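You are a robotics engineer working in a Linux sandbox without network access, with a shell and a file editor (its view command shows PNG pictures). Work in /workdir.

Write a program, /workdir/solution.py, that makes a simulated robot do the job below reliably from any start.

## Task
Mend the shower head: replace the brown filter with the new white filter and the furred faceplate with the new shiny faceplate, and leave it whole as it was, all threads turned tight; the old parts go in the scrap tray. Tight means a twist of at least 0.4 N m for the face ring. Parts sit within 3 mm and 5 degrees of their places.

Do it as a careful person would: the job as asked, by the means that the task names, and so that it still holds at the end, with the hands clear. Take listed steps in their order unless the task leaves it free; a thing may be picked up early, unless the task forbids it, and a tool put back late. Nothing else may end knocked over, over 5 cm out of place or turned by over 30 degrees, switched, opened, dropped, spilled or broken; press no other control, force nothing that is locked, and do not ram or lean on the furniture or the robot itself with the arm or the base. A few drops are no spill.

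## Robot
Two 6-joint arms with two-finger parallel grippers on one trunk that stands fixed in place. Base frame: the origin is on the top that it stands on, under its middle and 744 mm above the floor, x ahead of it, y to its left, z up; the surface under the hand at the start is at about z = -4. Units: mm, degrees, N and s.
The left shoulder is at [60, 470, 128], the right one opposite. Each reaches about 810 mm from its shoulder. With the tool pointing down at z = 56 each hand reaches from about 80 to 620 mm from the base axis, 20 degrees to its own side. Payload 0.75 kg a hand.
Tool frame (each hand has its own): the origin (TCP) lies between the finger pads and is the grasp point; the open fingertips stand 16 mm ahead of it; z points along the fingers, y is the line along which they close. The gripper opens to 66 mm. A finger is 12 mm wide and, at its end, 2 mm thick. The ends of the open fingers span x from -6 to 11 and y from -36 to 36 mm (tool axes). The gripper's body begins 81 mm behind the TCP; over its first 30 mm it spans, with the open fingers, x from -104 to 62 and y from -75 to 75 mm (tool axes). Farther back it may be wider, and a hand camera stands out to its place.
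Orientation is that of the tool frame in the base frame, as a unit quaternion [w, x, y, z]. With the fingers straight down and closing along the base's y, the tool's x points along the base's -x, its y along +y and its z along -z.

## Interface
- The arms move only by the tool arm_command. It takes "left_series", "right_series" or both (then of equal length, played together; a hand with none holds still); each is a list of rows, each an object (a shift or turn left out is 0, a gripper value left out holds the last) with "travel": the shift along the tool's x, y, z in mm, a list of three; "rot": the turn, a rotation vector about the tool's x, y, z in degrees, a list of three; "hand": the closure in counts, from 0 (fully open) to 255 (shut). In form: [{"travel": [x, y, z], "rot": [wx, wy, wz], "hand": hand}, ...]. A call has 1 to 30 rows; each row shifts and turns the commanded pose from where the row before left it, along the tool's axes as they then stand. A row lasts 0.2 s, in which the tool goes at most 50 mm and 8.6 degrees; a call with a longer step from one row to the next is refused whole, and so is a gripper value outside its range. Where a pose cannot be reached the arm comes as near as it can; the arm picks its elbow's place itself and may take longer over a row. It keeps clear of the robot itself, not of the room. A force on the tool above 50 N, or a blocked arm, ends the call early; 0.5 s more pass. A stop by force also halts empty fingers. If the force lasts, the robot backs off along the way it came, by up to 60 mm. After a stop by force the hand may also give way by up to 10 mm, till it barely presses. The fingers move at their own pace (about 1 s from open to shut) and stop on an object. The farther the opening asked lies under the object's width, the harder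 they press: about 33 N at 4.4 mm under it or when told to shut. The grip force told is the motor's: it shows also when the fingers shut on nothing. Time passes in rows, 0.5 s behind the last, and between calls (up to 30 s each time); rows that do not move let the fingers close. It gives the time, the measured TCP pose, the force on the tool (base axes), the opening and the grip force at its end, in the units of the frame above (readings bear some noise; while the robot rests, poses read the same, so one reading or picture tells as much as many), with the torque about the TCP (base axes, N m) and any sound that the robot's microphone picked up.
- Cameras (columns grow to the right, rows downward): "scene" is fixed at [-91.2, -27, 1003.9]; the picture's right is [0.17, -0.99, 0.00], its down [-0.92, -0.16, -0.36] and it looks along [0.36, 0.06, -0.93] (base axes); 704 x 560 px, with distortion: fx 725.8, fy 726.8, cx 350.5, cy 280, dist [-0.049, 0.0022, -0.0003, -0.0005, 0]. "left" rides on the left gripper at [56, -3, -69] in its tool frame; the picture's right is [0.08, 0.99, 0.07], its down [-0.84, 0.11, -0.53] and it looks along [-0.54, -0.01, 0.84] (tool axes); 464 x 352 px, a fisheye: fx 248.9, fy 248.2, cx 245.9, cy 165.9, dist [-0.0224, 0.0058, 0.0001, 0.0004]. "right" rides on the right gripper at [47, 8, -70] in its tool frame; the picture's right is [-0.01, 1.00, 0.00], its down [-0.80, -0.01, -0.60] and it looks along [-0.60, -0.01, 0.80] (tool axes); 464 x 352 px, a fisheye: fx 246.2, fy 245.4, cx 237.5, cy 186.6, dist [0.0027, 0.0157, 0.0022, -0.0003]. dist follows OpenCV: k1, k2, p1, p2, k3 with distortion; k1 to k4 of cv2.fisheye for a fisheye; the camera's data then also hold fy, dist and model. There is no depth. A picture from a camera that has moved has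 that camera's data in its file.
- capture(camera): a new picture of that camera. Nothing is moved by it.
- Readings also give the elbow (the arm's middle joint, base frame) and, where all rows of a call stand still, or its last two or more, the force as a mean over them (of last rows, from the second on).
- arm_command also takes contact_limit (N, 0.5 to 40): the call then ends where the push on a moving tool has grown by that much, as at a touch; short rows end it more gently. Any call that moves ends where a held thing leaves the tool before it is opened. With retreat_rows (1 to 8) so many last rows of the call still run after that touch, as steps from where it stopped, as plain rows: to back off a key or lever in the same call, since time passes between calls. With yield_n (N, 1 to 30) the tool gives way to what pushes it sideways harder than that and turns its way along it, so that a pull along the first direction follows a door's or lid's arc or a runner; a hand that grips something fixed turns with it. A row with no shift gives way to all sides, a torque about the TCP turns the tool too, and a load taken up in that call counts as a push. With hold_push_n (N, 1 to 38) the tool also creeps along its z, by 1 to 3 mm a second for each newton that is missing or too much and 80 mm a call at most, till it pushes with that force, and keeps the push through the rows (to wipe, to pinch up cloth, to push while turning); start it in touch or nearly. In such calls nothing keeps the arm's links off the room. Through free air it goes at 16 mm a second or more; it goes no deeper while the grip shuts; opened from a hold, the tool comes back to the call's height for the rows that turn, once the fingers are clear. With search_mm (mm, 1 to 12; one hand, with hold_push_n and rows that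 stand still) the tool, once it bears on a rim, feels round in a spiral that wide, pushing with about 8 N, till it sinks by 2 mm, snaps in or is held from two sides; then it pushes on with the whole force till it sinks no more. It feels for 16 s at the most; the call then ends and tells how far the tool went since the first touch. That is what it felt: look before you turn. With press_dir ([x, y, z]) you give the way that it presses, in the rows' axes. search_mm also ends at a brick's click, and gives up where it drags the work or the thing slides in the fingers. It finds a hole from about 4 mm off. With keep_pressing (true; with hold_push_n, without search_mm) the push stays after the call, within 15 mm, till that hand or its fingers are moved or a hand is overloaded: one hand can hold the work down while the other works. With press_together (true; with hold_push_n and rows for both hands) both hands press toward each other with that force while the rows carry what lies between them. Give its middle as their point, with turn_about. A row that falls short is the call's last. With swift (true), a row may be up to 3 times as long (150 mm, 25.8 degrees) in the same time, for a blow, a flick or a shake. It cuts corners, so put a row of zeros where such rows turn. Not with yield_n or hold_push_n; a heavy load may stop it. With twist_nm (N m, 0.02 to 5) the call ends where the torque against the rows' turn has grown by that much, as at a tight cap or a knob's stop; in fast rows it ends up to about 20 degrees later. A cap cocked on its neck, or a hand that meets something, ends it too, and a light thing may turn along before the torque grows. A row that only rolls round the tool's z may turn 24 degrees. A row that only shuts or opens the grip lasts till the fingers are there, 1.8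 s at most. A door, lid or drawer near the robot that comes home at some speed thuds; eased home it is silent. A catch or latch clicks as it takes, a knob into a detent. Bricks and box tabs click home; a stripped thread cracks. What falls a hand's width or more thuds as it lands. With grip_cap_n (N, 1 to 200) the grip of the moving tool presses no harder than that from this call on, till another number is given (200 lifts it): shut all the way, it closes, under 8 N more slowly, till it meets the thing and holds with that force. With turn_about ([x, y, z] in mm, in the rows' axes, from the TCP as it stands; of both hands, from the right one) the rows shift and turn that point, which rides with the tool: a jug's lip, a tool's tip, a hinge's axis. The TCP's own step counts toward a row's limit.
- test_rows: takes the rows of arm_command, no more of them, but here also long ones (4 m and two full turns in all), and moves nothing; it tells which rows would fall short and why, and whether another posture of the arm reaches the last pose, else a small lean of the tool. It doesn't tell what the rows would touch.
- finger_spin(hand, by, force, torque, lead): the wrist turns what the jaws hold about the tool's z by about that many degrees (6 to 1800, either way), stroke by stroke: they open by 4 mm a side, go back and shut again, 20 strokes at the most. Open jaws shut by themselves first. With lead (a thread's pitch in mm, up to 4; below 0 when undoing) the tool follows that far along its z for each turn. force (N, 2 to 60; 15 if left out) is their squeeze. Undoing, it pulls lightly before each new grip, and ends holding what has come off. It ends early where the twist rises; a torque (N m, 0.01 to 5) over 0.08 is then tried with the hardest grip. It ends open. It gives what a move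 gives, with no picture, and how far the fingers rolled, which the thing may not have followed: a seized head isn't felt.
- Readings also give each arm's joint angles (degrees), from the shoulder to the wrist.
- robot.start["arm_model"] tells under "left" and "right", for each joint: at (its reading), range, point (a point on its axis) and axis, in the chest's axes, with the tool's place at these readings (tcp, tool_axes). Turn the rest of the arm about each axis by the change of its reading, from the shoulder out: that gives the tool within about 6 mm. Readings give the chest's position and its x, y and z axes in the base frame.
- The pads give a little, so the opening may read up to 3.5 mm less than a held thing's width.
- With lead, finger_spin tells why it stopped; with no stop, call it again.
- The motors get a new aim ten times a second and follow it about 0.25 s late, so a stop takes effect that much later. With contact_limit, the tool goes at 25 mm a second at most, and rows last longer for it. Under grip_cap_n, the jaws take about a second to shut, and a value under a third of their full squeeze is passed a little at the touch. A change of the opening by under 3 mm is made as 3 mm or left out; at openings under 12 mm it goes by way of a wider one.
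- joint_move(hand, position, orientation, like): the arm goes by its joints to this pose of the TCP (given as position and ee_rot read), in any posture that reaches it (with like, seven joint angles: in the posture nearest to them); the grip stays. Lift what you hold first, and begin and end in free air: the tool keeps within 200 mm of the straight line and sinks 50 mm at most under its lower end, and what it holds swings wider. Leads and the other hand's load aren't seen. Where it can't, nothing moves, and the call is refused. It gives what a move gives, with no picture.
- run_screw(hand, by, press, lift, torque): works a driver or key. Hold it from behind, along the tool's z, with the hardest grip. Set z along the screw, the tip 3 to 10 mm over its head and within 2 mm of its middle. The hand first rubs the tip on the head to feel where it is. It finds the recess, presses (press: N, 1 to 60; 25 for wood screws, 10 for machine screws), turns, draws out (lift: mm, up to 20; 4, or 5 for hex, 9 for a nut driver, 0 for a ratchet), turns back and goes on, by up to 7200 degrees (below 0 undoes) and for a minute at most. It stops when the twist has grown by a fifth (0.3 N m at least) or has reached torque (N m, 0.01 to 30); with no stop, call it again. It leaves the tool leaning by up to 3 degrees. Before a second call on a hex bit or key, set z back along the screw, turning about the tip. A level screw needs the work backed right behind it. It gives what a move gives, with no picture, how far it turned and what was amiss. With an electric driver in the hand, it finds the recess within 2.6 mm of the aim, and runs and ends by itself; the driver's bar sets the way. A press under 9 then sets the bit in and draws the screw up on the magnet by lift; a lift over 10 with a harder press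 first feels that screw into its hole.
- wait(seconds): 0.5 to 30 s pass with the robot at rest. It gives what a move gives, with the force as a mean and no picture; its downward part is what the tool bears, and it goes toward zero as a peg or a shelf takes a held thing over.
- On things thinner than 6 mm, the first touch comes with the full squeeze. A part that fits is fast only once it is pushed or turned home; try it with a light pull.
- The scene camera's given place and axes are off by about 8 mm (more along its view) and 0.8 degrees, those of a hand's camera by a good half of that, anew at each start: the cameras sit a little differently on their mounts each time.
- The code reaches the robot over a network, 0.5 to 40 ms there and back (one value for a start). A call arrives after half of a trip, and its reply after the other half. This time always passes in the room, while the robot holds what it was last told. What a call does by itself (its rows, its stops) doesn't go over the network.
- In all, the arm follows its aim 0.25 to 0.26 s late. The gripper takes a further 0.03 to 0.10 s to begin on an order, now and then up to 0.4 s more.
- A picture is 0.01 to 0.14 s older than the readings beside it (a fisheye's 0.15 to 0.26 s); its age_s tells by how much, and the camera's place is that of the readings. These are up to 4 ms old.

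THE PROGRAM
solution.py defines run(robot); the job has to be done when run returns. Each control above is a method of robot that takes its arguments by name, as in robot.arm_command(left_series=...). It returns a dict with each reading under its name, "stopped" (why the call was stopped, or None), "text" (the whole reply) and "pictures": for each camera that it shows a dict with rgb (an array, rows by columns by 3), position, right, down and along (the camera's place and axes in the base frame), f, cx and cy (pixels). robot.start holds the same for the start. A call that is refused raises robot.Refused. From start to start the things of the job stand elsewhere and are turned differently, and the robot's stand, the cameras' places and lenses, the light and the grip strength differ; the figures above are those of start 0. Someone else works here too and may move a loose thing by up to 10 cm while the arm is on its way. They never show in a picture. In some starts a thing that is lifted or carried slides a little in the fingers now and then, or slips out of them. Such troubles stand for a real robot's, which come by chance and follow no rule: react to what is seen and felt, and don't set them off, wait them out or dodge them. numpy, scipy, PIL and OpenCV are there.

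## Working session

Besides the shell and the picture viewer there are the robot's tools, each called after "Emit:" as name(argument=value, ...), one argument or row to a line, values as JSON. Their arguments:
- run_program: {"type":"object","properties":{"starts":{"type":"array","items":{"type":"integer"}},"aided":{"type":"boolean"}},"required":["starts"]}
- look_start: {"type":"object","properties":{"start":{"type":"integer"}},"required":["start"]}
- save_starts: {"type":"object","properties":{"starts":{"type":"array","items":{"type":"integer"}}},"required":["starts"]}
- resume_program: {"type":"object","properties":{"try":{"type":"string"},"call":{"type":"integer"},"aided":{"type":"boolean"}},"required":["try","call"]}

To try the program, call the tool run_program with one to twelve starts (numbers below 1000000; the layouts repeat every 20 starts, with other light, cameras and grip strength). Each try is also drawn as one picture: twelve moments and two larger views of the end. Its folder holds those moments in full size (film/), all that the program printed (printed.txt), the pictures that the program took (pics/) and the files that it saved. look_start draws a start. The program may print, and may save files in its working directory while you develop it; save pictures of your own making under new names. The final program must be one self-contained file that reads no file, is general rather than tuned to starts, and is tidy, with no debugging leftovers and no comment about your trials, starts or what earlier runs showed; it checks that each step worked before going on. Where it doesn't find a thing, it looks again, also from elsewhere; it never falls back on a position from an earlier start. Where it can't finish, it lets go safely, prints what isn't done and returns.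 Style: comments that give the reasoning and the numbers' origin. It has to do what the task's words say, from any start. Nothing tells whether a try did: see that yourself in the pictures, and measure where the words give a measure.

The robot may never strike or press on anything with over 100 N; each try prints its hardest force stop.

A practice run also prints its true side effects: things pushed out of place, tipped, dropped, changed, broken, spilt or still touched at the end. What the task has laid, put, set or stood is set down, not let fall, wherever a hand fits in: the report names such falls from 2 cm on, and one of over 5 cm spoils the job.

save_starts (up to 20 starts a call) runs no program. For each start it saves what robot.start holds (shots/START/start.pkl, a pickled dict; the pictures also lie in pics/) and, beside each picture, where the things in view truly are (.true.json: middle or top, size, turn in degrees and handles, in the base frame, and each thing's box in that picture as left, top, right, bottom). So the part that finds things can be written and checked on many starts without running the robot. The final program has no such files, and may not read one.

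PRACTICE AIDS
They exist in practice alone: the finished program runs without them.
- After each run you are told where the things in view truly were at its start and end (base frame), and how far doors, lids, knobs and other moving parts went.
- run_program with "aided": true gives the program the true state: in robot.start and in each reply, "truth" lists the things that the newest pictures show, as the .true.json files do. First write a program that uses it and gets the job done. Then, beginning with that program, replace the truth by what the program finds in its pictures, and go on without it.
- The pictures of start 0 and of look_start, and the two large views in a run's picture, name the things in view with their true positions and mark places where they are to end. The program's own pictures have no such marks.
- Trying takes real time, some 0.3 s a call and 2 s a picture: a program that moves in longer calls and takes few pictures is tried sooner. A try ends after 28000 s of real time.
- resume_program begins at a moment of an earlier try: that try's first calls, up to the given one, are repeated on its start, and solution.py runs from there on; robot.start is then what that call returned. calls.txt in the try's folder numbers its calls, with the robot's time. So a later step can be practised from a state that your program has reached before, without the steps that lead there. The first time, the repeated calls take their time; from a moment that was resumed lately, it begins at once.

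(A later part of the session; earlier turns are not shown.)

```bash
cd /workdir && cat src/p3.py && sed -n 1,260p src/p4.py
```

```text
# ======== The room that things take up, as clouds of points


def box_cloud(low, high):
    """Points on the faces of a box, at most 12 mm apart."""
    ticks = [np.linspace(a, b, int((b - a) / 12) + 2) for a, b in zip(low, high)]
    grid = np.stack(np.meshgrid(*ticks), -1).reshape(-1, 3)
    return grid[((grid == low) | (grid == high)).any(1)]


def drum_cloud(radius, low, high):
    """Points on the wall and the top of a cylinder, about 10 mm apart."""
    heights = np.linspace(low, high, int((high - low) / 10) + 2)
    return np.vstack([circle(radius, z, int(radius * 0.7))[0] for z in heights] + [circle(radius / 2, high, 6)[0]])


# The gripper's body in the tool's frame: its given extent, divided up as it shows in the pictures.
HAND_BODY = np.vstack([box_cloud((-35, -77, -98), (30, 77, -70)),  # rail
                       box_cloud((35, -20, -92), (62, 20, -68)),  # camera
                       box_cloud((-113, -26, -135), (0, 26, -95)),  # bracket
                       drum_cloud(35, -230, -98)])  # wrist


def hand_cloud(opening):
    """The gripper with its two wedge-shaped fingers."""
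    tip, root = np.array([[-2.5, 0, 16], [7.3, 2, 16]]), np.array([[-27, 4, -50], [27, 29, -50]])
    finger = np.vstack([box_cloud(*(tip + share * (root - tip))) for share in np.linspace(0, 1.15, 9)])
    finger = np.unique(finger, axis=0) + [0, opening / 2, 0]
    return np.vstack([HAND_BODY, finger, finger * [1, -1, 1]])


# What stands on the top of the robot itself: the camera's mast at the origin, and a foot under each shoulder. The
# sizes take in the distance that the robot keeps from itself, as test_rows tells it.
MAST = np.vstack([drum_cloud(55, -10, 45), drum_cloud(40, 45, 100),
                  apply(frame(rot([0, -16, 0]), UP * 90), drum_cloud(22, 0, 400))])
ARM_FEET = np.vstack([cloud + [60, side * 470, 0] for side in (-1, 1)
                      for cloud in (box_cloud((-102, -102, 0), (102, 102, 10)), drum_cloud(87, 10, 150))])


class Part:
    """A round part. Heights are counted from its underside, at size 1.

    diameter, tips: where the fingers take it when it stands upright, and the height of their ends
    seat: height of its underside over the top when it is in its place on the head
    overlap: how far it has to rise from there to be free
    waist: the height at which it is taken when it lies on its side or upside down
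    mark: the height at which most of its tone is
    cant: slope of its axis when it lies on its side
    """

    def __init__(self, name, shape, tone, diameter, tips, seat=0.0, overlap=0.0, waist=0.0, mark=0.0, cant=0.0):
        self.name, self.shape, self.tone = name, shape, tone
        self.diameter, self.tips, self.seat, self.overlap, self.waist = diameter, tips, seat, overlap, waist
        self.mark, self.cant = mark, cant
        drums = [piece for piece in shape.pieces if isinstance(piece, Drum)]
        self.radius = max(drum.radius for drum in drums)
        self.cloud = np.vstack([drum_cloud(drum.radius, drum.low, drum.high) + [*drum.centre, 0] for drum in drums])
        self.pose = None  # None while it is held, or has to be looked for
        self.in_hand = None  # its pose in the frame of the tool that holds it

    def matches(self, seen):
        """Whether a fit is good enough to be this part, for the way in which it lies."""
        return seen.count > 12 and seen.share > (self.shape.enough, 0.55, 0.42)[quarters(seen.pose)]


def quarters(pose):
    """0 for a part that stands upright, 1 on its side, 2 upside down."""
    return round(tilt(pose) / 90)


def aslant(pose):
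    """Whether a part's axis is clearly off the vertical."""
    return 9 < tilt(pose) < 171


# ======== The work place


class Bench:
    """What is known of where things are, how it is found out, and how the hands get about among them."""

    def __init__(self, robot):
        self.robot = robot
        self.left, self.right = self.arms = [Arm(robot, side) for side in ("left", "right")]
        self.head = Part("shower head", STAND, "navy", 50, 72)
        # The ring is held by its upper half: held lower, it clings to a finger when they open.
        self.ring = Part("face ring", RING, "black", 56.9, 7, RING_SEAT, 29.2, 8.5, 8)
        self.old_plate = Part("furred faceplate", OLD_PLATE, "cream", 41.6, 8, RIM, 14.2, 1.5, 10, 12)
        self.new_plate = Part("shiny faceplate", NEW_PLATE, "speckled", 41.6, 8, RIM, 14.2, 1.5, 10, 12)
        self.old_filter = Part("brown filter", OLD_FILTER, "brown", 34, 45, FILTER_SEAT, 40.2, 27, 27)
        self.new_filter = Part("white filter", NEW_FILTER, "blue", 34, 44, FILTER_SEAT, 40.2, 27, 48)
        self.parts = [self.head, self.ring, self.old_plate, self.new_plate, self.old_filter, self.new_filter]
        self.size = 1.0  # the things' scale against their models
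        self.sightings = []  # of the head, for the calibration
        self.scene_error = np.zeros(3)  # by how much the scene camera misplaces things
        self.leaflet = self.tray_walls = np.zeros((0, 3))
        self.tray = self.tray_half = None

    @property
    def table(self):
        """Height of the top: as given, till the stand's foot has been measured."""
        return -4.0 if self.head.pose is None else self.head.pose[2, 3]

    def seat(self, part):
        """A part's pose when it is in its place on the head."""
        return self.head.pose @ shift(UP * part.seat * self.size)

    def middle(self, part, pose):
        return apply(pose, UP * part.shape.height * self.size / 2)

    def resting(self, part, spot, turns=0, heading=0.0):
        """Pose of a part that rests with its middle over spot, so many quarter turns from upright."""
        pose = frame(rot(UP * heading) @ rot([0, 90 * turns + part.cant * (turns == 1), 0]))
        lowest = apply(pose, part.cloud * self.size)[:, 2].min()
        return shift(spot - [*self.middle(part, pose)[:2], lowest]) @ pose

    def over_head(self, pose):
        return norm(pose[:2, 3] - self.head.pose[:2, 3]) < 30

    def in_tray(self, point):
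        return (np.abs(apply(inv(self.tray), point)[:2]) < self.tray_half).all()

    def by_nearness(self, position):
        return sorted(self.arms, key=lambda arm: norm(arm.shoulder - position))

    def cloud(self, parts):
        """Points on the fixed obstacles and on these parts."""
        return np.vstack([MAST, ARM_FEET, self.leaflet, self.tray_walls]
                         + [apply(part.pose, part.cloud * self.size) for part in parts if part.pose is not None])

    # ---- Moving about

    def travel(self, arm, goal, alone=True):
        """Bring the hand over goal, high above all things. Unless told otherwise, the other arm makes way first."""
        if alone:
            self.park(self.left if arm is self.right else self.right)
        # The head is 114 mm tall; the fingertips, or what hangs below them, pass 24 mm over it.
        cruise = self.table + (114 + (arm.load.tips if arm.load else 0)) * self.size + 40

        def raised(pose):
            return shift(UP * max(cruise - pose[2, 3], 0)) @ pose

        if arm.pose[2, 3] < cruise - 8:
            arm.glide(arm.forward(arm.within_reach(raised(arm.pose))), step=15)
        q = arm.within_reach(raised(goal))
        if norm(apart(arm.forward(q), arm.pose)) > 9:
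            arm.swing(q)

    def park(self, arm):
        """Take the hand to its own side, out of the scene camera's view of the work."""
        rest = arm.stance(np.array([290, arm.shoulder[1] * 0.85, 240]))
        if norm(apart(rest, arm.pose)) > 25:
            self.travel(arm, rest, alone=False)

    def grasp(self, arm, part, pose, lean, turn):
        """The tool's pose for holding a part that has this pose."""
        if quarters(pose):
            # With the middle of the pads, 5 mm from their ends, so that the hand can lean without meeting the top.
            return arm.stance(apply(pose, UP * part.waist * self.size), lean, turn) @ shift([-2, 0, -11])
        point = apply(pose, UP * part.tips * self.size)
        if part is self.head:
            return arm.stance(point, lean, turn) @ shift([0, 0, -6])
        # A leaning hand keeps the lower corner of its fingertips (x from -6 to 11) at about the same height, and is
        # set over so that the pads still lie across the part's axis.
        slope = np.sin(np.radians(lean))
        corner = max(11 * slope, -6 * slope) - 8 * slope ** 2
        return arm.stance(point + UP * corner, lean, turn) @ shift([-8 * slope, 0, -16])

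    def span(self, part, in_hand):
        """A part's greatest width along the line in which the fingers close."""
        return (part.shape.height if abs(in_hand[1, 2]) > 0.7 else 2 * part.radius) * self.size

    def opening(self, part, in_hand):
        """An opening that leaves 9 mm on each side of a part, as far as the gripper allows."""
        return min(66, self.span(part, in_hand) + 18)

    def rise(self, part):
        """How far a part rises off its seat till it is clear."""
        return part.overlap * self.size + 6

    def room(self, part, pose, *more):
        """The obstacles to a hand that holds a part at this pose. On the head, the head itself is none."""
        others = [other for other in self.parts if other is not part and other.pose is not None
                  and not (self.over_head(pose) and self.over_head(other.pose))]
        return cKDTree(np.vstack([self.cloud(others), *more]))

    def best_grasp(self, arm, part, pose, lean, *more, by_ends=False):
        """Cost and tool pose of the best way to hold a part at this pose with this lean; (inf, None) if there is none.

        Turning the wrist costs, and so does coming near to things. The clouds' points are about 10 mm apart, so a gap
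        of 8 mm between them may be a touch. A part that lies aslant is taken across its axis, or by its ends.
        """
        room, hand = self.room(part, pose, *more), None
        turns = sorted(range(-160, 161, 10), key=abs)
        if aslant(pose):
            along = (bearing(pose[:3, 2]) - bearing(apply(pose, UP * part.waist) - arm.shoulder) + 90 * by_ends) % 180
            turns = along, along - 180
        best = np.inf, None
        for turn in turns:
            effort = abs(turn) / 15 * (1 + abs(lean) / 20)
            if effort < best[0]:
                tool = self.grasp(arm, part, pose, lean, turn)
                hand = hand_cloud(self.opening(part, inv(tool) @ pose)) if hand is None else hand
                ends = tool, shift(UP * self.rise(part)) @ tool
                gap = min(room.query(apply(end, hand), distance_upper_bound=23)[0].min() for end in ends)
                cost = effort + max(0, 23 - gap) ** 2 / 4
                if gap > 8 and cost < best[0] and all(arm.solve(end) is not None for end in ends):
                    best = cost, tool
        return best

    def plan(self, part, target, arms=None, leans=(0, 10, 20, -15, 30, 40)):
        """The arm, and its tool's poses at both ends, for carrying a part to target; or None.

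        The hand leans alike at both ends, so the part is not tipped. Upright hands are preferred.
        """
        best = np.inf, None
        long_and_lying = quarters(part.pose) == 1 and part.shape.height > 2 * part.radius
        for by_ends, lean, arm in product({False, long_and_lying}, leans, arms or self.by_nearness(target[:3, 3])):
            effort = abs(lean) / 3 + (lean / 10) ** 2 + 15 * by_ends
            if effort < best[0]:
                (take_cost, take), (give_cost, give) = (self.best_grasp(arm, part, pose, lean, by_ends=by_ends)
                                                        for pose in (part.pose, target))
                if effort + take_cost + give_cost < best[0]:
                    best = effort + take_cost + give_cost, (arm, take, give)
        if best[1]: LOG('plan', part.name, best[0], best[1][0].side, 180 - tilt(best[1][1]))  # dev
        return best[1]

    def free_spots(self, arm, part):
        """Places to put a part down, the best first: with 85 mm of room for the hand, and near the head."""
        room, spots = cKDTree(self.cloud([other for other in self.parts if other is not part])), []
        for x in range(100, 400, 20):
            for y in range(-400, 401, 20):
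                spot = np.array([x, y, self.table])
                gap = min(room.query(spot + UP * 15)[0], room.query(spot + UP * 110)[0] - 20)
                if not self.in_tray(spot) and 230 < norm(spot - arm.shoulder) < 540:
                    way = norm(spot - self.head.pose[:3, 3]) + 0.3 * norm(spot - arm.shoulder)
                    spots.append((way + 10 * max(0, 85 - gap), x, y))
        return [np.array([x, y, self.table]) for _, x, y in sorted(spots)]

    # ---- Calibration

    def find_camera(self, arm):
        """Find where the camera sits on its hand, from the fingertips. Before a dark ground, try from elsewhere."""
        for turn in (30, -30, -60, 0):
            picture = arm.look()
            picture.blind[3:-3, 3:-3] = 0
            seen = fit(picture, Fingers(arm.width), arm.pose, 1, [4, 4, 4, 0.25, 0.25, 0.25], reach=30)
            LOG('fingers', arm.side, seen.share, apart(seen.pose, arm.pose)[:3]); KEEP('fingers')
            if seen.share > 0.75:
                arm.mount = inv(seen.pose) @ picture.pose
                return
            self.travel(arm, arm.stance(arm.pose[:3, 3] * [1, 1, 0], -10, turn))
        raise Trouble(f"the {arm.side} hand's camera does not make out its fingers")

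    def adjust(self):
        """Fit the joints' offsets, the cameras' slants, the head's pose and the things' size to all sightings.

        Each miss is divided by what is to be expected of it, and a stray sighting gets little weight. A camera is
        slanted about the fingertips, whose place in its picture is known.
        """
        def unpack(x):
            mounts = [shift(UP * 16) @ frame(rot([*slant, 0])) @ shift(UP * -16) @ arm.mount
                      for arm, slant in zip(self.arms, x[17:].reshape(2, 2))]
            return x[:12].reshape(2, 6), mounts, frame(rot(UP * x[15]), x[12:15]), x[16] / 100

        def misses(x):
            biases, mounts, head, size = unpack(x)
            rows = []
            for arm, motors, seen in self.sightings:
                i = self.arms.index(arm)
                tool = arm.forward(motors + biases[i])
                by_sight = head @ inv(mounts[i] @ frame(seen[:3, :3], seen[:3, 3] * size))
                miss = apart(by_sight, tool) / [0.5, 0.5, 0.5, 0.15, 0.15, 0.2]
                rows += [miss / (1 + miss @ miss / 24) ** 0.25, (tool - arm.forward(motors))[:3, 3] / 20]
            priors = [(biases / [2, 1.5, 1.5, 4, 4, 4]).ravel(), [(size - 1) / 0.05], x[17:] / 0.15]
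            return np.concatenate(rows + priors)

        x = np.r_[self.left.bias, self.right.bias, self.head.pose[:3, 3], bearing(self.head.pose[:3, 0]),
                  100 * self.size, np.zeros(4)]
        biases, mounts, self.head.pose, self.size = unpack(least_squares(misses, x, max_nfev=6).x)
        for arm, bias, mount in zip(self.arms, biases, mounts):
            arm.bias, arm.mount = bias, mount

    def sight_head(self, arm):
        """Look for the whole head in a new picture and add it to the calibration; tells whether it was seen."""
        picture = arm.look()
        guesses = [self.head.pose] + [frame(rot(UP * yaw), spot) for spot in spot_heads(picture, self.table)[:2]
                                      for yaw in sorted(range(-84, 97, 12), key=abs)]
        best = Sighting(self.head.pose, 0, 0)
        for guess in guesses:
            seen = fit(picture, OLD_HEAD, guess, self.size, [20, 20, 20, 4, 4, 6], reach=30)
            if seen.count > 80 and seen.share > best.share:
                best = seen
                KEEP('head')
            if best.share > 0.85:
                break
        if best.share < 0.7:
            return False
        if not self.sightings:
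            self.head.pose = frame(rot(UP * bearing(best.pose[:3, 0])), best.pose[:3, 3])
        relative = inv(picture.pose) @ best.pose
        self.sightings.append((arm, arm.motors, frame(relative[:3, :3], relative[:3, 3] / self.size)))
        self.adjust()
        return True

    def calibrate(self, arm):
        """Look at the head from nine poses that between them move all of the arm's joints."""
        good = 0
        views = [(200, 20, 0, 0, 0), (175, 70, 50, 0, 0), (175, 70, -50, 0, 0), (165, 0, 0, 15, 0), (160, 0, 0, 0, 150),
                 (160, 0, 0, 0, 75), (160, 0, 0, 0, -75), (160, 0, 0, 0, -150), (150, 0, 0, 0, 0)]
        for height, back, side, lean, turn in views:
            foot = self.head.pose[:3, 3]
            out = unit((foot - arm.shoulder) * [1, 1, 0])
            view = foot + UP * height * self.size - back * out + side * np.cross(UP, out)
            self.travel(arm, arm.stance(view, lean, turn))
            good += self.sight_head(arm)
        LOG('calib', good, arm.bias, self.head.pose[:3, 3], '%.3f' % self.size)
        if good < 5:
            raise Trouble(f"the {arm.side} hand's camera does not make out the shower head")

    # ---- Looking

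    def scene(self):
        picture = Picture(self.robot.capture(camera="scene")["pictures"]["scene"])
        picture.pose[:3, 3] -= self.scene_error
        return picture

    def overviews(self):
        """Pictures in which to search: the scene camera's, then the hands' from all over the top."""
        for arm in self.arms:
            self.park(arm)
        yield self.scene()
        for y, x in ((300, 280), (130, 300), (130, 190), (0, 290), (0, 190)):
```

```bash
cd /workdir && sed -n 260,500p src/p4.py
```

```text
        for y, x in ((300, 280), (130, 300), (130, 190), (0, 290), (0, 190)):
            for arm in self.arms[::-1]:
                self.travel(arm, arm.stance(np.array([x, y * np.sign(arm.shoulder[1]), 280])))
                yield arm.look()

    def look(self, arm):
        """A picture from a hand.

        Over the head, the stand shows how far the arm's calibration is off in this posture and with this load, and
        that is put right.
        """
        picture = arm.look()
        if self.over_head(arm.pose):
            spread = 1, 1, 0.7, 0.15, 0.15, 0.5
            seen = fit(picture, STAND, self.head.pose, self.size, spread, 5, self.cover(self.head))
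            offset = apply(self.head.pose, UP * RIM) - apply(seen.pose, UP * RIM)
            if norm(offset) > 0.9 and seen.share > 0.7: LOG('   stand', seen.share, seen.count, offset); KEEP('stand')  # dev
            if seen.share > 0.75 and seen.count > 40:
                arm.correct(offset)
                picture.pose = arm.pose @ arm.mount
        return picture

    def cover(self, part):
        """Shapes and poses of all that may hide some of this part."""
        return ([(other.shape, other.pose) for other in self.parts if other is not part and other.pose is not None]
                + [(arm.load.shape, arm.pose @ arm.load.in_hand) for arm in self.arms if arm.load not in (None, part)])

    def sight(self, picture, part, guess, spread, reach, **options):
        """Fit a part to a picture. From a loose guess the outline can catch on wrong edges, so try around it too."""
        if spread[0] > 5 and quarters(guess) == 1:
            # On its side, it may have rolled and swung round.
            spread = 8, 8, 5, 3, 3, 10
        cover = self.cover(part)
        seen = first = fit(picture, part.shape, guess, self.size, spread, reach, cover, **options)
        if spread[0] > 5 and first.share < 0.7:
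            for offset in circle(7, 0, 8)[0] + apart(first.pose, guess)[:3] * [1, 1, 0]:
                other = fit(picture, part.shape, shift(offset) @ guess, self.size, spread, 5, cover, **options)
                if other.score > 1.15 * seen.score and other.share > seen.share:
                    seen = other
        return seen

    def see(self, picture, part, guesses, spread=(8, 8, 0.7, 0.3, 0.3, 0.1), reach=13, **options):
        """The pose of a part that should be near one of the guesses, the likeliest first; or None."""
        best = Sighting(None, 0, 0)
        for guess in guesses:
            seen = self.sight(picture, part, guess, spread, reach, **options)
            if part.matches(seen) and seen.score > 1.15 * best.score:
                best = seen
                LOG('  see', part.name, seen.share, seen.count, apart(seen.pose, guesses[0])); KEEP(part.name)
                if guess is guesses[0] and seen.share > 0.7:
                    break
        if not best.count: LOG('  unseen', part.name, seen.share); KEEP('no ' + part.name)  # dev
        return best.pose

    def best_of(self, picture, part, guesses):
        """The best sighting from guesses at how a part lies, each with its spread and its doubt.

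        The freer a guess, the more easily it fits by chance. Its doubt is taken off its share to make up for that.
        """
        best = Sighting(None, 0.38, 0)
        shares = []  # dev
        for guess, spread, doubt in guesses:
            if best.share < 0.75:
                seen = self.sight(picture, part, guess, spread, 20 if spread[0] > 5 else 13)
                shares.append((doubt, round(seen.share, 2)))  # dev
                # Far down on its seat, a part has no room to be cocked.
                deep = self.over_head(seen.pose) and apart(seen.pose, self.seat(part))[2] < part.overlap / 3
                if aslant(guess) and (deep or not aslant(seen.pose)):
                    continue
                if part.matches(seen) and seen.count > 25 and seen.share - doubt > best.share:
                    best = seen._replace(share=seen.share - doubt)
                    KEEP(part.name)
        LOG('  recognised', part.name, np.array(list(dict(sorted(shares)).values())), best.count, best.count and (self.middle(part, best.pose).round(), round(tilt(best.pose))))
        return best

    def see_on_head(self, picture, part):
        """The pose of a part on the head, be it seated, proud or cocked; or None."""
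        seat, top = self.seat(part), shift(UP * part.overlap * self.size) @ self.seat(part)
        guesses = [(shift(UP * z) @ seat, (3, 3, 4, 2, 2, 0.1), 0) for z in (0, 8, 16, 28, 40)]
        guesses += [(shift(UP * z) @ top @ frame(rot(axis)), (5, 5, 5, 10, 10, 0.1), 0.1)
                    for axis in circle(20, 0, 6)[0] for z in (-5, -15)]
        pose = self.best_of(picture, part, guesses).pose
        if pose is None or isinstance(part.shape, Perforated):
            return pose
        # The body's bare rim has much the same outline as a part on it, so the colour has to agree as well.
        face = picture.project(apply(pose, circle(part.diameter / 2 - 4, part.shape.height, 24)[0] * self.size))
        tint = np.median(sample(picture.tones[part.tone], face[None]))
        LOG('  tint', part.name, float(tint))
        return pose if tint > 0.3 else None

    def spots(self, picture, part, least=FAINT):
        """Rough places where a part may lie: patches of its tone and size that belong to nothing known."""
        known = picture.shadow(self.cloud([other for other in self.parts if other is not part]))
        view = picture.plan_view(picture.tones[part.tone] * (1 - known), self.table + 0.8 * part.shape.height)
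        radius = part.diameter / 2
        score = disc_mean(view, radius) - 1.5 * disc_mean(view, radius + 30, radius + 16)
        return [spot + UP * self.table for spot in peaks(score * WORKTOP, least)]

    def recognise(self, picture, part, spot):
        """See how a part lies near spot: upright, upside down, leaning on something, or on its side."""
        eye = picture.pose[:3, 3]
        ray = spot + UP * 0.8 * part.shape.height - eye
        flat, leaning = (8, 8, 1.5, 0.7, 0.7, 0.1), (8, 8, 4, 10, 10, 0.1)
        guesses = [(self.resting(part, spot, turns), flat, 0.015 * turns) for turns in (0, 2)]
        for pose, _, doubt in guesses[:2]:
            guesses += [(frame(rot(axis), spot + UP * 10) @ shift(-spot) @ pose, leaning, doubt + 0.15)
                        for axis in circle(20, 0, 6)[0]]
        for heading in range(0, 360, 20):
            lying = self.resting(part, spot, 1, heading)
            mark = apply(lying, UP * part.mark * self.size)
            guesses.append((shift(eye + ray * (mark[2] - eye[2]) / ray[2] - mark) @ lying, flat, 0.18))
        return self.best_of(picture, part, guesses)

    def look_at(self, part, pose, side=0):
        """A picture from above a place where the part may be, or None where no hand gets there."""
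        middle = self.middle(part, pose)
        room, hand = cKDTree(self.cloud([] if self.over_head(pose) else self.parts)), hand_cloud(66)
        for arm in self.by_nearness(middle):
            for turn in sorted(range(-150, 151, 15), key=lambda turn: abs(turn - side)):
                if self.over_head(pose):
                    tool = arm.stance(middle + UP * (self.table + 160 * self.size - middle[2]), 0, turn)
                else:
                    # The part comes 160 mm below the camera, into the middle of its picture.
                    tool = arm.stance(middle, 0, turn) @ shift([70, 0, -160] - arm.mount[:3, 3])
                ends = tool, shift(UP * (self.table + 160 - tool[2, 3])) @ tool
                if all(arm.solve(end) is not None and room.query(apply(end, hand))[0].min() > 15 for end in ends):
                    arm.grip(66)
                    self.travel(arm, tool)
                    arm.glide(tool, step=15)
                    return self.look(arm)
        return None

    def inspect(self, part, rough):
        """The pose of a part near a rough place, from close by; or None.

        Unless it clearly stands upright, a second view from another side has to agree.
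        """
        earlier = []
        for side in (0, 90, -90):
            picture, seen = self.look_at(part, shift(rough), side), Sighting(None, 0, 0)
            for spot in self.spots(picture, part) + [rough] if picture else []:
                if norm(spot - rough) < 60 and seen.share < 0.7:
                    seen = max(seen, self.recognise(picture, part, spot), key=lambda sighting: sighting.share)
            if seen.pose is None:
                break
            middle, axis = self.middle(part, seen.pose), seen.pose[:3, 2]
            if (seen.share > 0.7 and tilt(seen.pose) < 5
                    or any(norm(middle - place) < 8 and axis @ direction > 0.9 for place, direction in earlier)):
                return seen.pose
            earlier.append((middle, axis))
            rough = np.r_[middle[:2], self.table]
        return None

    def search(self, part):
        """The pose of a part on the top. Faint signs of it are followed only when no view gives a plain one."""
        for least in (PLAIN, FAINT):
            for overview in self.overviews():
                for rough in self.spots(overview, part, least):
                    LOG('candidate', part.name, rough)
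                    pose = self.inspect(part, rough)
                    if pose is not None:
                        return pose
        raise Trouble(f"the {part.name} is nowhere to be seen")

    def find(self, part):
        """Unless a part's pose is known, look for it: on the head, then all over the top."""
        if part.pose is None:
            picture = self.look_at(part, self.seat(part))
            part.pose = picture and self.see_on_head(picture, part)
        if part.pose is None:
            part.pose = self.search(part)

    def note_tray(self, found):
        """Take over what spot_tray has found, if anything. The walls are 30 mm high."""
        if found:
            self.tray, self.tray_half = found
            box = box_cloud((*-self.tray_half, 0), (*self.tray_half, 30))
            self.tray_walls = apply(self.tray, box[(np.abs(box[:, :2]) == self.tray_half).any(1)])
            LOG('tray', self.tray[:2, 3], bearing(self.tray[:3, 0]), 2 * self.tray_half)
        return bool(found)

    def find_tray(self):
        """Find the tray, then measure it with a free hand, with its length across the picture so that it all shows."""
        for picture in self.overviews():
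            if self.note_tray(spot_tray(picture, self.table)):
                middle = self.tray[:3, 3]
                arm = self.by_nearness(middle)[0]
                if arm.load:
                    return
                turn = (bearing(self.tray[:3, 0]) - bearing(middle - arm.shoulder)) % 180 - 90
                # A point in the upper half of the picture, clear of the fingers.
                ahead = apply(arm.mount, [0, -115, 335])
                self.travel(arm, arm.stance(middle, 0, turn) @ shift(-ahead))
                if self.note_tray(spot_tray(arm.look(), self.table)):
                    return
        raise Trouble("the scrap tray is nowhere to be seen")

    def find_head(self):
        for picture in self.overviews():
            for spot in spot_heads(picture, self.table)[:1]:
                self.head.pose, self.sightings = shift(spot), []
                arm = self.by_nearness(spot)[0]
                self.travel(arm, arm.stance(spot + UP * 220))
                if self.sight_head(arm):
                    return
        raise Trouble("the shower head is nowhere to be seen")

    def survey(self):
        """Calibrate both arms and find all things. The loose ones are looked for again when their turn comes."""
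        # The arm that is less stretched out goes aside first.
        for arm in sorted(self.arms, key=lambda arm: norm(arm.told[:3, 3] - arm.shoulder)):
            arm.regain_command()
            arm.grip(66)
            self.park(arm)
        for arm in self.arms:
            self.find_camera(arm)
        self.find_head()
        for arm in self.by_nearness(self.head.pose[:3, 3]):
            self.calibrate(arm)
        for part in (self.ring, self.old_plate, self.old_filter):
            part.pose = self.seat(part)
        # The head's place is now well known, so it shows the scene camera's error.
        picture = next(self.overviews())
        for spot in spot_heads(picture, self.table)[:1]:
            if norm(spot - self.head.pose[:3, 3]) < 60:
                self.scene_error += spot - self.head.pose[:3, 3]
        picture = self.scene()
        picture.blind |= picture.shadow(apply(self.head.pose, drum_cloud(28, 0, 114) * self.size))
        leaflet = spot_leaflet(picture, self.table)
        self.leaflet = self.leaflet if leaflet is None else leaflet
        self.find_tray()
        for part in (self.new_filter, self.new_plate):
            part.pose = self.search(part)
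```

```bash
cd /workdir && sed -n 1,310p src/p5.py
```

```text
# ======== The repair


class Repair(Bench):
    """The steps of the job. Each begins from what is seen, so it can be begun again after a slip or a move."""

    ATTEMPTS = 5  # at each step

    # ---- Taking and putting down

    def reach_round(self, arm, part, tool, alone=True):
        """Bring the open fingers round a part; gives the tool's pose, as corrected on the way.

        The part is looked at from three heights: it may have been moved, and the nearest view is the most exact.
        """
        arm.grip(self.opening(part, inv(tool) @ part.pose))
        self.travel(arm, tool, alone)
        # At this height over its goal, the fingertips are level with the top of the part.
        top = apply(part.pose, part.cloud * self.size)[:, 2].max() - apply(tool, [[-6, 0, 16], [11, 0, 16]])[:, 2].min()
        for height in (top + 30, top + 7, 0):
            picture = self.look(arm)
            if picture.shows(picture.project(self.middle(part, part.pose))):
                seen = self.see(picture, part, [part.pose])
                if seen is None:
                    part.pose = None
                    raise Trouble(f"the {part.name} is not where it was")
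                moved = shift((self.middle(part, seen) - self.middle(part, part.pose)) * [1, 1, 0])
                tool, part.pose = moved @ tool, moved @ part.pose
            if height == 0:
                arm.settle(shift(UP * (top + 7)) @ tool, 1.2, 3.0)
            arm.glide(arm.forward(arm.within_reach(shift(UP * height) @ tool)), step=10 if height > top + 10 else 5)
        arm.settle(tool, 0.8, 1.2)
        return tool

    def close_on(self, arm, part):
        """Shut the fingers on a part. The opening has to be its width, less what the pads give."""
        arm.shut()
        in_hand = inv(arm.pose) @ part.pose
        excess = arm.width - (self.span(part, in_hand) if quarters(part.pose) else part.diameter * self.size)
        LOG('  closed', part.name, excess)
        if not -6 < excess < 2:
            part.pose = None
            # A little too wide means that they shut on its flange or rim, so take it higher next time.
            part.tips += 2 * (0 < excess < 20 and part is not self.ring)
            raise Trouble(f"the fingers missed the {part.name}")
        in_hand[1, 3] -= self.middle(part, in_hand)[1]
        arm.load, part.in_hand, part.pose = part, in_hand, None

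    def pick(self, arm, part, tool):
        """Take a part and lift it clear of what it sat on."""
        tool = self.reach_round(arm, part, tool)
        self.close_on(arm, part)
        if part is self.ring and self.over_head(tool) and not self.ring_comes_free(arm):
            raise Trouble("the face ring is still on its thread")
        arm.glide(shift(UP * self.rise(part)) @ tool, step=4)

    def see_load(self, arm):
        """See how the load lies in the fingers, in which it may have slid or swung; gives the picture."""
        part, picture = arm.load, self.look(arm)
        guesses = [arm.pose @ shift(UP * 10) @ nudge([0, 0, slide, 0, turn, 0]) @ shift(UP * -10) @ part.in_hand
                   for turn in (0, 15, -15, 30, -30) for slide in (0, 5)]
        seen = self.see(picture, part, guesses, (3, 1.5, 3, 1.5, 4, 0.1), axes=arm.pose[:3, :3])
        if seen is None:
            raise Trouble(f"the {part.name} is not in the hand as it was")
        part.in_hand = inv(arm.pose) @ seen
        return picture

    def aim(self, arm, tool, target):
        """The tool's pose, changed so that the load, as it lies in the hand, comes to target."""
        axis = (tool @ arm.load.in_hand)[:3, 2]
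        tool = frame(rot(np.degrees(np.cross(axis, target[:3, 2])))) @ tool
        return shift(apart(target, tool @ arm.load.in_hand)[:3]) @ tool

    def let_go(self, arm):
        """Relax the arm first, or it would spring forward as the fingers open."""
        part = arm.load
        arm.press(0)
        arm.load, part.pose = None, arm.pose @ part.in_hand
        arm.grip(self.opening(part, part.in_hand))

    def lower(self, arm, tool):
        """Lower the load till it bears on something, which shows as lag or as force, and let go there."""
        idle = max(arm.force[2], 4)
        for depth in range(-2, 20, 3):
            arm.glide(shift(UP * -depth) @ tool, step=3, free=False)
            if arm.pose[2, 3] > tool[2, 3] - depth + 2.0 or arm.force[2] > idle + 6:
                break
        LOG('  down', arm.load.name, depth, apart(arm.pose, tool)[:3], arm.force)
        self.let_go(arm)

    def set_down(self, arm, tool, target):
        """Carry the load to target, put it down, and see that it is there."""
        part = arm.load
        self.travel(arm, tool, alone=False)
        for height in (40, 8):
            if self.in_tray(target[:3, 3]):
                self.check_tray(self.look(arm))
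            self.see_load(arm)
            tool = self.aim(arm, tool, target)
            arm.glide(arm.forward(arm.within_reach(shift(UP * height) @ tool)), step=10)
        self.lower(arm, tool)
        arm.glide(shift(UP * 30) @ arm.pose)
        part.pose = self.see(self.look(arm), part, [target])

    def check_tray(self, picture):
        """The tray is loose. It has been moved if there is red beyond it, or too little where it should show."""
        red = largest_patch(red_cells(picture, self.table))
        beyond = (np.abs(apply(inv(self.tray), GRID)[..., :2]) - self.tray_half).max(2)
        in_view = np.all([picture.shows(picture.project(GRID + UP * (self.table + z))) for z in (6, 28)], axis=0)
        due = (beyond < 0) & in_view
        LOG('  tray cells', red.sum(), due.sum(), (red & (beyond > 12)).sum())
        if (red & (beyond > 12)).sum() > 60 or red.sum() < 0.2 * due.sum() - 50:
            for part in self.parts:
                if part.pose is not None and self.in_tray(part.pose[:3, 3]):
                    part.pose = None
            self.tray = None
            raise Trouble("the scrap tray is not where it was")

    def carry(self, part, spot, heading):
        """Put a part down at spot, lying as it does."""
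        turns = quarters(part.pose)
        arm, give = self.fetch(part, self.resting(part, spot, turns, heading))
        self.set_down(arm, give, self.resting(part, spot, turns, bearing((give @ part.in_hand)[:3, 2])))
        self.find(part)

    def move_toward(self, arm, part):
        """Move a part to a free place within this arm's reach, if a hand can do that."""
        for spot in self.free_spots(arm, part)[:40:4]:
            heading = bearing(part.pose[:3, 2])
            if self.plan(part, self.resting(part, spot, quarters(part.pose), heading)):
                return self.carry(part, spot, heading)

    def fetch(self, part, target, **choice):
        """Pick a part up so that it can be put at target; gives the arm and its tool's pose there.

        Where no hand can do that, the part or its neighbours are first moved to better places.
        """
        loose = [other for other in self.parts if other.pose is not None and not self.over_head(other.pose)]
        crowding = [other for other in loose if other is not part and norm(apart(other.pose, part.pose)[:2]) < 110
                    and not self.in_tray(other.pose[:3, 3])]
        plan = self.plan(part, target, **choice)
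        for moved in (part, *crowding, part):
            if plan is None:
                self.move_toward((choice.get("arms") or self.by_nearness(target[:3, 3]))[0], moved)
                plan = self.plan(part, target, **choice)
        if plan is None or quarters(part.pose) != quarters(target):
            raise Trouble(f"no hand can carry the {part.name} to its place")
        arm, take, give = plan
        self.pick(arm, part, take)
        return arm, give

    def tipping_place(self, part):
        """An arm, a spot and a heading where the hand has room to swing through a quarter turn.

        It swings sideways: along the arm, the wrist would have to pass through its straight position.
        """
        room, hand = cKDTree(self.cloud([other for other in self.parts if other is not part])), hand_cloud(66)
        spots = {arm: self.free_spots(arm, part) for arm in self.by_nearness(part.pose[:3, 3])}
        for gap in (30, 12):
            for arm in spots:
                for turn in (80, -80, 55, -55, 110, -110):
                    for spot in spots[arm]:
                        tools = [arm.stance(spot + UP * 20, lean, turn) for lean in (-47, 55, -25, 25, 0)]
                        swept = np.vstack([apply(tool, hand) for tool in tools])
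                        ends = [shift(UP * z) @ tool for tool in tools for z in (0, 35)]
                        # Well clear of the mast, clear of the things, and within reach all the way.
                        if (norm(swept[:, :2], axis=1).min() > 140
                                and room.query(swept, distance_upper_bound=gap)[0].min() > gap
                                and all(arm.solve(end) is not None for end in ends)):
                            return arm, spot, bearing(spot - arm.shoulder) + turn
        raise Trouble(f"there is no room to stand the {part.name} up")

    def stand_up(self, part):
        """Find a part and, if it has fallen over, stand it upright.

        For each quarter turn the hand takes it leaning one way and puts it down leaning the other way.
        """
        self.find(part)
        if tilt(part.pose) < 9:
            return
        arm, spot, ahead = self.tipping_place(part)
        LOG('tipping place', arm.side, spot, ahead)
        self.carry(part, spot, ahead)
        turns = quarters(part.pose)
        if not turns:
            return
        heading = bearing(part.pose[:3, 2]) if turns == 1 else ahead + 180
        outward = np.cos(np.radians(heading - ahead)) > 0
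        spot = np.r_[self.middle(part, part.pose)[:2], self.table]
        turn = (heading - bearing(spot - arm.shoulder) + 180 * outward) % 360 - 180
        # At greater leans the hand's bracket or its camera would meet the top.
        before, after = (-43, 52) if outward else (52, -43)
        part.pose = self.resting(part, spot, turns, heading)
        self.reach_round(arm, part, self.grasp(arm, part, part.pose, 0, turn))
        for left in range(turns - 1, -1, -1):
            target = self.resting(part, np.r_[self.middle(part, part.pose)[:2], self.table], left, heading)
            angle = min(tilt(part.pose) - tilt(target), 95) * np.sign(after - before)
            take = self.grasp(arm, part, part.pose, 4.5 - angle / 2, turn)
            arm.glide(take)
            arm.settle(take, 1.2, 1.2)
            TRUE(part.name)
            self.close_on(arm, part)
            give = take @ frame(rot([0, -angle, 0]))
            give = shift(self.middle(part, target) - self.middle(part, give @ part.in_hand)) @ give
            arm.glide(shift(UP * 25) @ take)
            arm.glide(shift(UP * 20) @ give)
            arm.glide(shift(UP * 10) @ give)
            TRUE(part.name)
            self.lower(arm, shift(UP * 4) @ give)
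            TRUE(part.name)
            part.pose = shift((self.middle(part, part.pose) - self.middle(part, target)) * [1, 1, 0]) @ target
        arm.glide(shift(UP * 70) @ arm.pose)
        spot, part.pose = part.pose[:3, 3], None
        part.pose = self.inspect(part, spot)
        if part.pose is None or quarters(part.pose):
            raise Trouble(f"the {part.name} does not stand upright")

    def slide_on(self, part, target):
        """Fetch a part and slide it down onto its seat; gives the arm. Where it catches, aim a little aside."""
        mouth = part.overlap * self.size
        arm, tool = self.fetch(part, target)
        self.travel(arm, tool)
        for attempt in range(8):
            # Two tries at the middle, then an even spiral about it.
            aside = shift(rot(UP * 137.5 * attempt)[:, 0] * 0.8 * np.sqrt(max(attempt - 1, 0)))
            for height in (7 if attempt else 22, 7, 5):
                self.see_load(arm)
                tool = self.aim(arm, tool, aside @ target)
                arm.glide(arm.forward(arm.within_reach(shift(UP * (mouth + height)) @ tool)), step=8)
            arm.settle(shift(UP * (mouth + 5)) @ tool, 0.45, 1.5)
            done = arm.feel_down(shift(UP * (mouth - 5)) @ tool, 3)
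            # The filter rubs over all its length. The faceplate is a loose fit and is not forced.
            if part is self.new_filter:
                done = arm.push_down(tool) < mouth - 4
            else:
                done = done and arm.feel_down(shift(-UP) @ tool, 3.5)
            LOG('  slid', arm.load.name, done, apart(arm.pose, tool)[:3], apart(target, self.seat(arm.load))[:2])
            if done:
                self.let_go(arm)
                return arm
            TRUE(arm.load.name, 'body')
            arm.glide(shift(UP * (mouth + 7)) @ tool, step=4, free=False)
        raise Trouble(f"the {part.name} does not go onto its seat")

    def sits(self, part, within):
        """Whether a part stands square on the head, less than `within` over its seat."""
        miss = apart(part.pose, self.seat(part))
        LOG('SITS', part.name, miss[:3], tilt(part.pose), within)
        return norm(miss[:2]) < 3 + within / 5 and miss[2] < within and tilt(part.pose) < 4 + within / 2

    def seen_seated(self, arm, part, within):
        """Back the hand off and see whether a part sits. One view can deceive, so a no is checked from other sides."""
        arm.glide(arm.forward(arm.within_reach(shift(UP * 30) @ arm.pose)))
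        arm.grip(66)
        for side in (0, 90, -90):
            picture = self.look_at(part, self.seat(part), side) if side else self.look(arm)
            part.pose = picture and self.see_on_head(picture, part)
            TRUE(part.name, 'body')
            if part.pose is not None and self.sits(part, within):
                return True
        return False

    def check_seated(self, arm, part, within):
        if not self.seen_seated(arm, part, within):
            raise Trouble(f"the {part.name} is not on its seat")

    # ---- The face ring

    @property
    def ring_arm(self):
        return self.by_nearness(self.head.pose[:3, 3])[0]

    def grip_ring(self, turn):
        """Take the ring on the head with the wrist at this turn. If it is held, let go and turn back first."""
        arm, ring = self.ring_arm, self.ring
        if arm.load:
            self.let_go(arm)
            ring.pose = shift(ring.pose[:3, 3])
            arm.swing(arm.within_reach(self.grasp(arm, ring, ring.pose, 0, turn)))
            seen = self.see(self.look(arm), ring, [ring.pose], (2, 2, 3, 1.5, 1.5, 0.1))
            if seen is None:
                ring.pose = None
                raise Trouble("the face ring does not sit square")
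            ring.pose = shift(seen[:3, 3])
            arm.settle(self.grasp(arm, ring, ring.pose, 0, turn), 0.7, 1.2)
        else:
            self.reach_round(arm, ring, self.grasp(arm, ring, ring.pose, 0, turn))
        self.close_on(arm, ring)

    def ring_comes_free(self, arm):
        """Try to lift the ring off.

        A ring that is still on its thread would take the head out of the socket. So it is lifted only 9 mm at first,
        and the faceplate's holes have to show that the rest has stayed down.
        """
        tool, seat = arm.pose, self.seat(self.old_plate)
        arm.glide(shift(UP * 9) @ tool, step=3, free=False)
        holes = fit(self.look(arm), NEW_PLATE, seat, self.size, (2, 2, 6, 0.5, 0.5, 0.1), 20)
        LOG('trial', apart(arm.pose, tool)[:3], holes.share, apart(holes.pose, seat)[:3])
        if arm.pose[2, 3] > tool[2, 3] + 5 and holes.share > 0.5 and holes.pose[2, 3] < seat[2, 3] + 2.5:
            arm.glide(shift(UP * 30) @ tool, step=4)
            return True
        arm.glide(tool, step=3, free=False)
        return False

    def take_ring_off(self):
        """Unscrew the ring and put it aside.
```

```bash
cd /workdir && sed -n 310,600p src/p5.py
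```

```text
        The wrist makes strokes of 320 degrees, and the thread's pitch is 2 mm. The first stroke has to break the ring
        loose, so only the later ones stop at a twist.
        """
        arm, ring = self.ring_arm, self.ring
        self.stand_up(ring)
        if not self.over_head(ring.pose):
            return
        for stroke in range(10):
            self.grip_ring(-160)
            jammed = not arm.roll(-320, 8, 2 * self.size, twist=0.4 if stroke else None)
            LOG('undo', jammed, RING_LIFT(self), arm.twist)
            if jammed:
                arm.roll(20, 4)
            if (jammed or stroke >= 2) and self.ring_comes_free(arm):
                self.set_down(arm, *self.place_aside(arm, ring))
                return self.find(ring)
        raise Trouble("the face ring does not come off")

    def place_aside(self, arm, part):
        """The tool's pose and the part's for putting it down at a free place."""
        for spot in self.free_spots(arm, part):
            tool = self.best_grasp(arm, part, shift(spot), 0)[1]
            if tool is not None:
                return tool, shift(spot)
        raise Trouble(f"there is no room for the {part.name}")

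    def tighten(self, arm, idle):
        """Turn the ring on in small steps; tells whether it got tight.

        idle is the twist that the wrist's friction shows. The task asks for 0.4 N m; since the reading is only reckoned
        from the motors, 0.72 is aimed at and 0.5 is the least that counts.
        """
        self.grip_ring(30)
        twists = [0]
        while len(twists) < 40 and twists[-1] < 0.72:
            arm.roll(1.2, 2)
            twists.append(arm.twist - idle)
        LOG('tight', idle, np.array(twists))
        print(f"The face ring took a twist of {max(twists):.2f} N m.")
        return max(twists) > 0.5

    def hook_ring_on(self, arm):
        """Put the ring over the faceplate and let it down to the thread.

        Its inner lip, 11.6 mm up, clears the faceplate by only 0.6 mm. So the ring comes cocked: its low side goes down
        beside the faceplate's edge and is drawn against it, and then the ring is laid level.
        """
        lip, face = UP * 11.6 * self.size, UP * 20 * self.size
        top = apply(self.new_plate.pose, face)
        self.fetch(self.ring, shift(top - lip), arms=[arm], leans=[0])
        level = self.grasp(arm, self.ring, shift(top - lip), 0, 0)
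        self.travel(arm, level)

        def cocked(height, aside, angle):
            """The tool's pose with the lip so high over the face, so far to the low side, and tilted by angle."""
            return frame(rot(np.cross(UP, low) * angle), top + UP * height + low * aside) @ shift(-top) @ tool

        for low in (-level[:3, 0], level[:3, 0]) * 3:
            for height in (23, 8, 8):
                plate = fit(self.see_load(arm), NEW_PLATE, self.new_plate.pose, self.size, (2, 2, 3, 0.5, 0.5, 0.1), 13)
                if plate.share > NEW_PLATE.enough:
                    top = apply(plate.pose, face)
                tool = self.aim(arm, level, shift(top - lip))
                arm.glide(shift(UP * height) @ tool)
            if arm.solve(cocked(7, 3, 11), bend=15) is None:
                continue
            arm.glide(cocked(7, 3, 11), step=1.5)
            arm.glide(cocked(1.3, 3, 11), step=1.5)
            arm.settle(cocked(1.3, 3, 11), 1.0, 0.6)
            for stage in ((1.3, -4.5, 11), (-3, -4.5, 0), (-5, -2, 0), (-9, 0, 0)):
                arm.glide(cocked(*stage), step=1.5, free=False)
            LOG('  hooked', apart(arm.pose, tool)[:3], top - apply(self.seat(self.new_plate), face))
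            if arm.pose[2, 3] < tool[2, 3] - 3:
                return
            arm.glide(shift(UP * 23) @ tool, step=3, free=False)
        raise Trouble("the face ring does not go over the faceplate")

    def screw_ring_on(self):
        """Screw the ring down and tighten it. If it binds short of its seat, it is taken off for a new start."""
        arm, ring = self.ring_arm, self.ring
        self.stand_up(ring)
        if not self.sits(ring, 15):
            self.fit_plate()
            self.hook_ring_on(arm)
        idle, tight = [0.15], False
        for _ in range(12):
            self.grip_ring(160)
            arm.press(2)
            if arm.roll(320, 3, 2 * self.size, twist=0.35):
                idle.append(arm.twist)
                LOG('screw', RING_LIFT(self), arm.twist)
            elif self.tighten(arm, np.median(idle)):
                tight = True
                break
        self.let_go(arm)
        if not (self.seen_seated(arm, ring, 2.5) and tight):
            self.take_ring_off()
            ring.pose = None
            raise Trouble("the face ring did not get tight on its seat")

    # ---- The old parts

    def tray_spot(self, part):
        """The end of the tray's floor that is farther from the other old part."""
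        other = self.old_filter if part is self.old_plate else self.old_plate
        self.find(other)
        ends = apply(self.tray, [[side * 0.42 * self.tray_half[0], 0, 4] for side in (-1, 1)])
        return max(ends, key=lambda spot: norm(spot - self.middle(other, other.pose)))

    def scrap(self, part):
        """Put an old part into the tray. One that has slipped and fallen in is put to its place as well."""
        self.find(part)
        spot, across = self.tray_spot(part), bearing(self.tray[:3, 1])
        if part is self.old_filter and self.sits(part, 40):
            self.pull_filter()
        elif (not self.in_tray(self.middle(part, part.pose))
              or self.plan(part, self.resting(part, spot, quarters(part.pose), across))):
            self.carry(part, spot, across)
        self.find(part)
        if not self.in_tray(self.middle(part, part.pose)):
            raise Trouble(f"the {part.name} is not in the scrap tray")

    def plan_pull(self):
        """Poses for the right hand on the body, from the side, and the left one on the filter, clear of it."""
        best, hand = (np.inf, None, None), hand_cloud(66)
        for lean in (78, 70, 62):
            hold_cost, hold = self.best_grasp(self.right, self.head, self.head.pose, lean)
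            for other_lean in (0, 10, -10, 20, -20, 30, -30):
                effort = hold_cost + abs(other_lean) / 2
                if effort < best[0]:
                    cost, take = self.best_grasp(self.left, self.old_filter, self.old_filter.pose, other_lean,
                                                 apply(hold, hand[hand[:, 2] < -40]))
                    if effort + cost < best[0]:
                        best = effort + cost, hold, take
        LOG('pull plan', best[0])
        if best[1] is None:
            raise Trouble("the two hands do not fit round the shower head")
        return best[1:]

    def hold_body(self, arm, tool):
        """Take the head's body from the side and keep it down in its socket."""
        arm.grip(66)
        self.travel(arm, shift(UP * 120) @ tool)
        arm.glide(shift(UP * 45) @ tool, step=10)
        seen = self.see(arm.look(), self.old_filter, [self.old_filter.pose], (3, 3, 3, 0.3, 0.3, 0.1), 30)
        if seen is not None:
            tool = tool @ shift([0, apart(seen, self.old_filter.pose)[:3] @ tool[:3, 1], 0])
        arm.glide(tool)
        arm.settle(tool, 0.8, 2.0)
        arm.shut()
        if abs(arm.width - self.head.diameter * self.size) > 5:
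            raise Trouble("the fingers missed the body of the shower head")
        # The pads slip on chrome from about 14 N on, so the body is also wedged sideways in the socket.
        # The first press takes up the play.
        for _ in range(2):
            arm.press(7, 7 * tool[:3, 1])
        LOG('hold', arm.width - 50 * self.size, (inv(tool) @ arm.pose)[:3, 3], arm.force)

    def pull_filter(self):
        """Pull the brown filter out while the other hand holds the body, and stand it in the tray."""
        part, arm, holder = self.old_filter, self.left, self.right
        hold, take = self.plan_pull()
        target = shift(self.tray_spot(part))
        lean = np.degrees(np.arcsin(-take[2, 0]))
        give = self.best_grasp(arm, part, target, lean)[1]
        if give is None:
            raise Trouble("the left hand does not get into the scrap tray")
        self.hold_body(holder, hold)
        take = self.reach_round(arm, part, take, alone=False)
        self.close_on(arm, part)
        start, level, newtons = arm.command, holder.pose[2, 3], 7
        # The soft arm pulls the harder the farther its command runs ahead. If the body rises, press harder.
        for height in range(8, 130, 8):
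            arm.play([shift(UP * (height - 4)) @ start, shift(UP * height) @ start])
            holder.read(arm.reply)
            if arm.pose[2, 3] - take[2, 3] > self.rise(part) - 3:
                break
            if holder.pose[2, 3] > level + 2:
                newtons = min(newtons + 5, 25)
                holder.press(newtons, 7 * hold[:3, 1])
            LOG('pull', height, apart(arm.pose, take)[:3], arm.force[2], apart(holder.pose, hold)[:3])
        else:
            raise Trouble("the brown filter is stuck")
        arm.glide(shift(UP * self.rise(part)) @ take, step=4)
        self.set_down(arm, give, target)
        self.withdraw(holder)

    def withdraw(self, arm):
        """Let go and park. A hand that came from the side first goes straight up."""
        arm.load = None
        arm.press(0)
        arm.grip(66)
        if tilt(arm.pose) < 125:
            arm.glide(shift(UP * 110) @ arm.pose, step=10)
        self.park(arm)

    # ---- The new parts

    def fit_filter(self):
        """Slide the white filter in. The last millimetres take a push on its top with the fingertips."""
        part = self.new_filter
        # It is loose, so see where it is now.
        part.pose = None
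        self.stand_up(part)
        if not self.sits(part, 36):
            self.check_seated(self.slide_on(part, self.seat(part)), part, 36)
        arm = self.ring_arm
        top = arm.stance(apply(part.pose, UP * part.shape.height * self.size)) @ shift([-2, 0, -16])
        home = shift(UP * (self.seat(part)[2, 3] - part.pose[2, 3])) @ top
        self.travel(arm, shift(UP * 25) @ top)
        self.look(arm)
        arm.grip(18)
        arm.glide(shift(UP * 6) @ top)
        arm.settle(shift(UP * 6) @ top, 1.0, 2.0)
        arm.push_down(shift(UP * -6) @ home)
        self.check_seated(arm, part, 2.5)
        print(f"The white filter sits {norm(apart(part.pose, self.seat(part))[:3]):.1f} mm from its place.")

    def fit_plate(self):
        """Lay the shiny faceplate over the filter's end, which may stand a little off the middle."""
        part = self.new_plate
        part.pose = None
        self.stand_up(part)
        if not self.sits(part, 2):
            target = shift([*apply(self.new_filter.pose, UP * 54 * self.size)[:2], self.seat(part)[2, 3]])
            self.check_seated(self.slide_on(part, target), part, 2)

    # ---- The whole job

    def recover(self):
        """After a trouble, free and park both hands. A load is put down aside, unless it is on the head."""
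        for arm in self.arms:
            arm.read(self.robot.wait(seconds=1))
            arm.regain_command()
        tray_moved = self.head.pose is not None and self.tray is None
        for arm in self.arms:
            part = arm.load
            if part and arm.width > 8:
                held = arm.pose @ part.in_hand
                if not (self.over_head(held) and held[2, 3] < self.seat(part)[2, 3] + part.overlap * self.size):
                    if self.tray is None:
                        self.withdraw(self.left if arm is self.right else self.right)
                        self.find_tray()
                    tool, target = self.place_aside(arm, part)
                    tool = self.aim(arm, tool, target)
                    self.travel(arm, tool, alone=False)
                    arm.glide(shift(UP * 15) @ tool, step=10)
                    self.lower(arm, tool)
                    part.pose = None
            self.withdraw(arm)
        if tray_moved:
            self.find_tray()

    def attempt(self, name, step):
        """Do a step, starting it anew after each trouble; tells whether it was done. If not, the hands let go."""
        for failures in range(self.ATTEMPTS + 1):
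            try:
                if failures:
                    self.recover()
                if failures < self.ATTEMPTS:
                    CHECKPOINT(self, name)
                    step()
                    return True
            except Exception as trouble:
                print(f"Could not {name}: {trouble}")
                LOG('TROUBLE', trouble if isinstance(trouble, Trouble) else traceback.format_exc()); TRUE('')
        return False

    def mend(self):
        steps = [("find the things", self.survey),
                 ("take the face ring off", self.take_ring_off),
                 ("scrap the furred faceplate", lambda: self.scrap(self.old_plate)),
                 ("scrap the brown filter", lambda: self.scrap(self.old_filter)),
                 ("fit the white filter", self.fit_filter),
                 ("fit the shiny faceplate", self.fit_plate),
                 ("screw the face ring tight", self.screw_ring_on),
                 ("take the hands away", lambda: self.park(self.ring_arm))]
        steps = STEPS(steps)  # dev
        while steps and self.attempt(*steps[0]):
            del steps[0]
        print("Not done: " + "; ".join(name for name, _ in steps) if steps else "The shower head is mended.")


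def run(robot):
    Repair(robot).mend()
```

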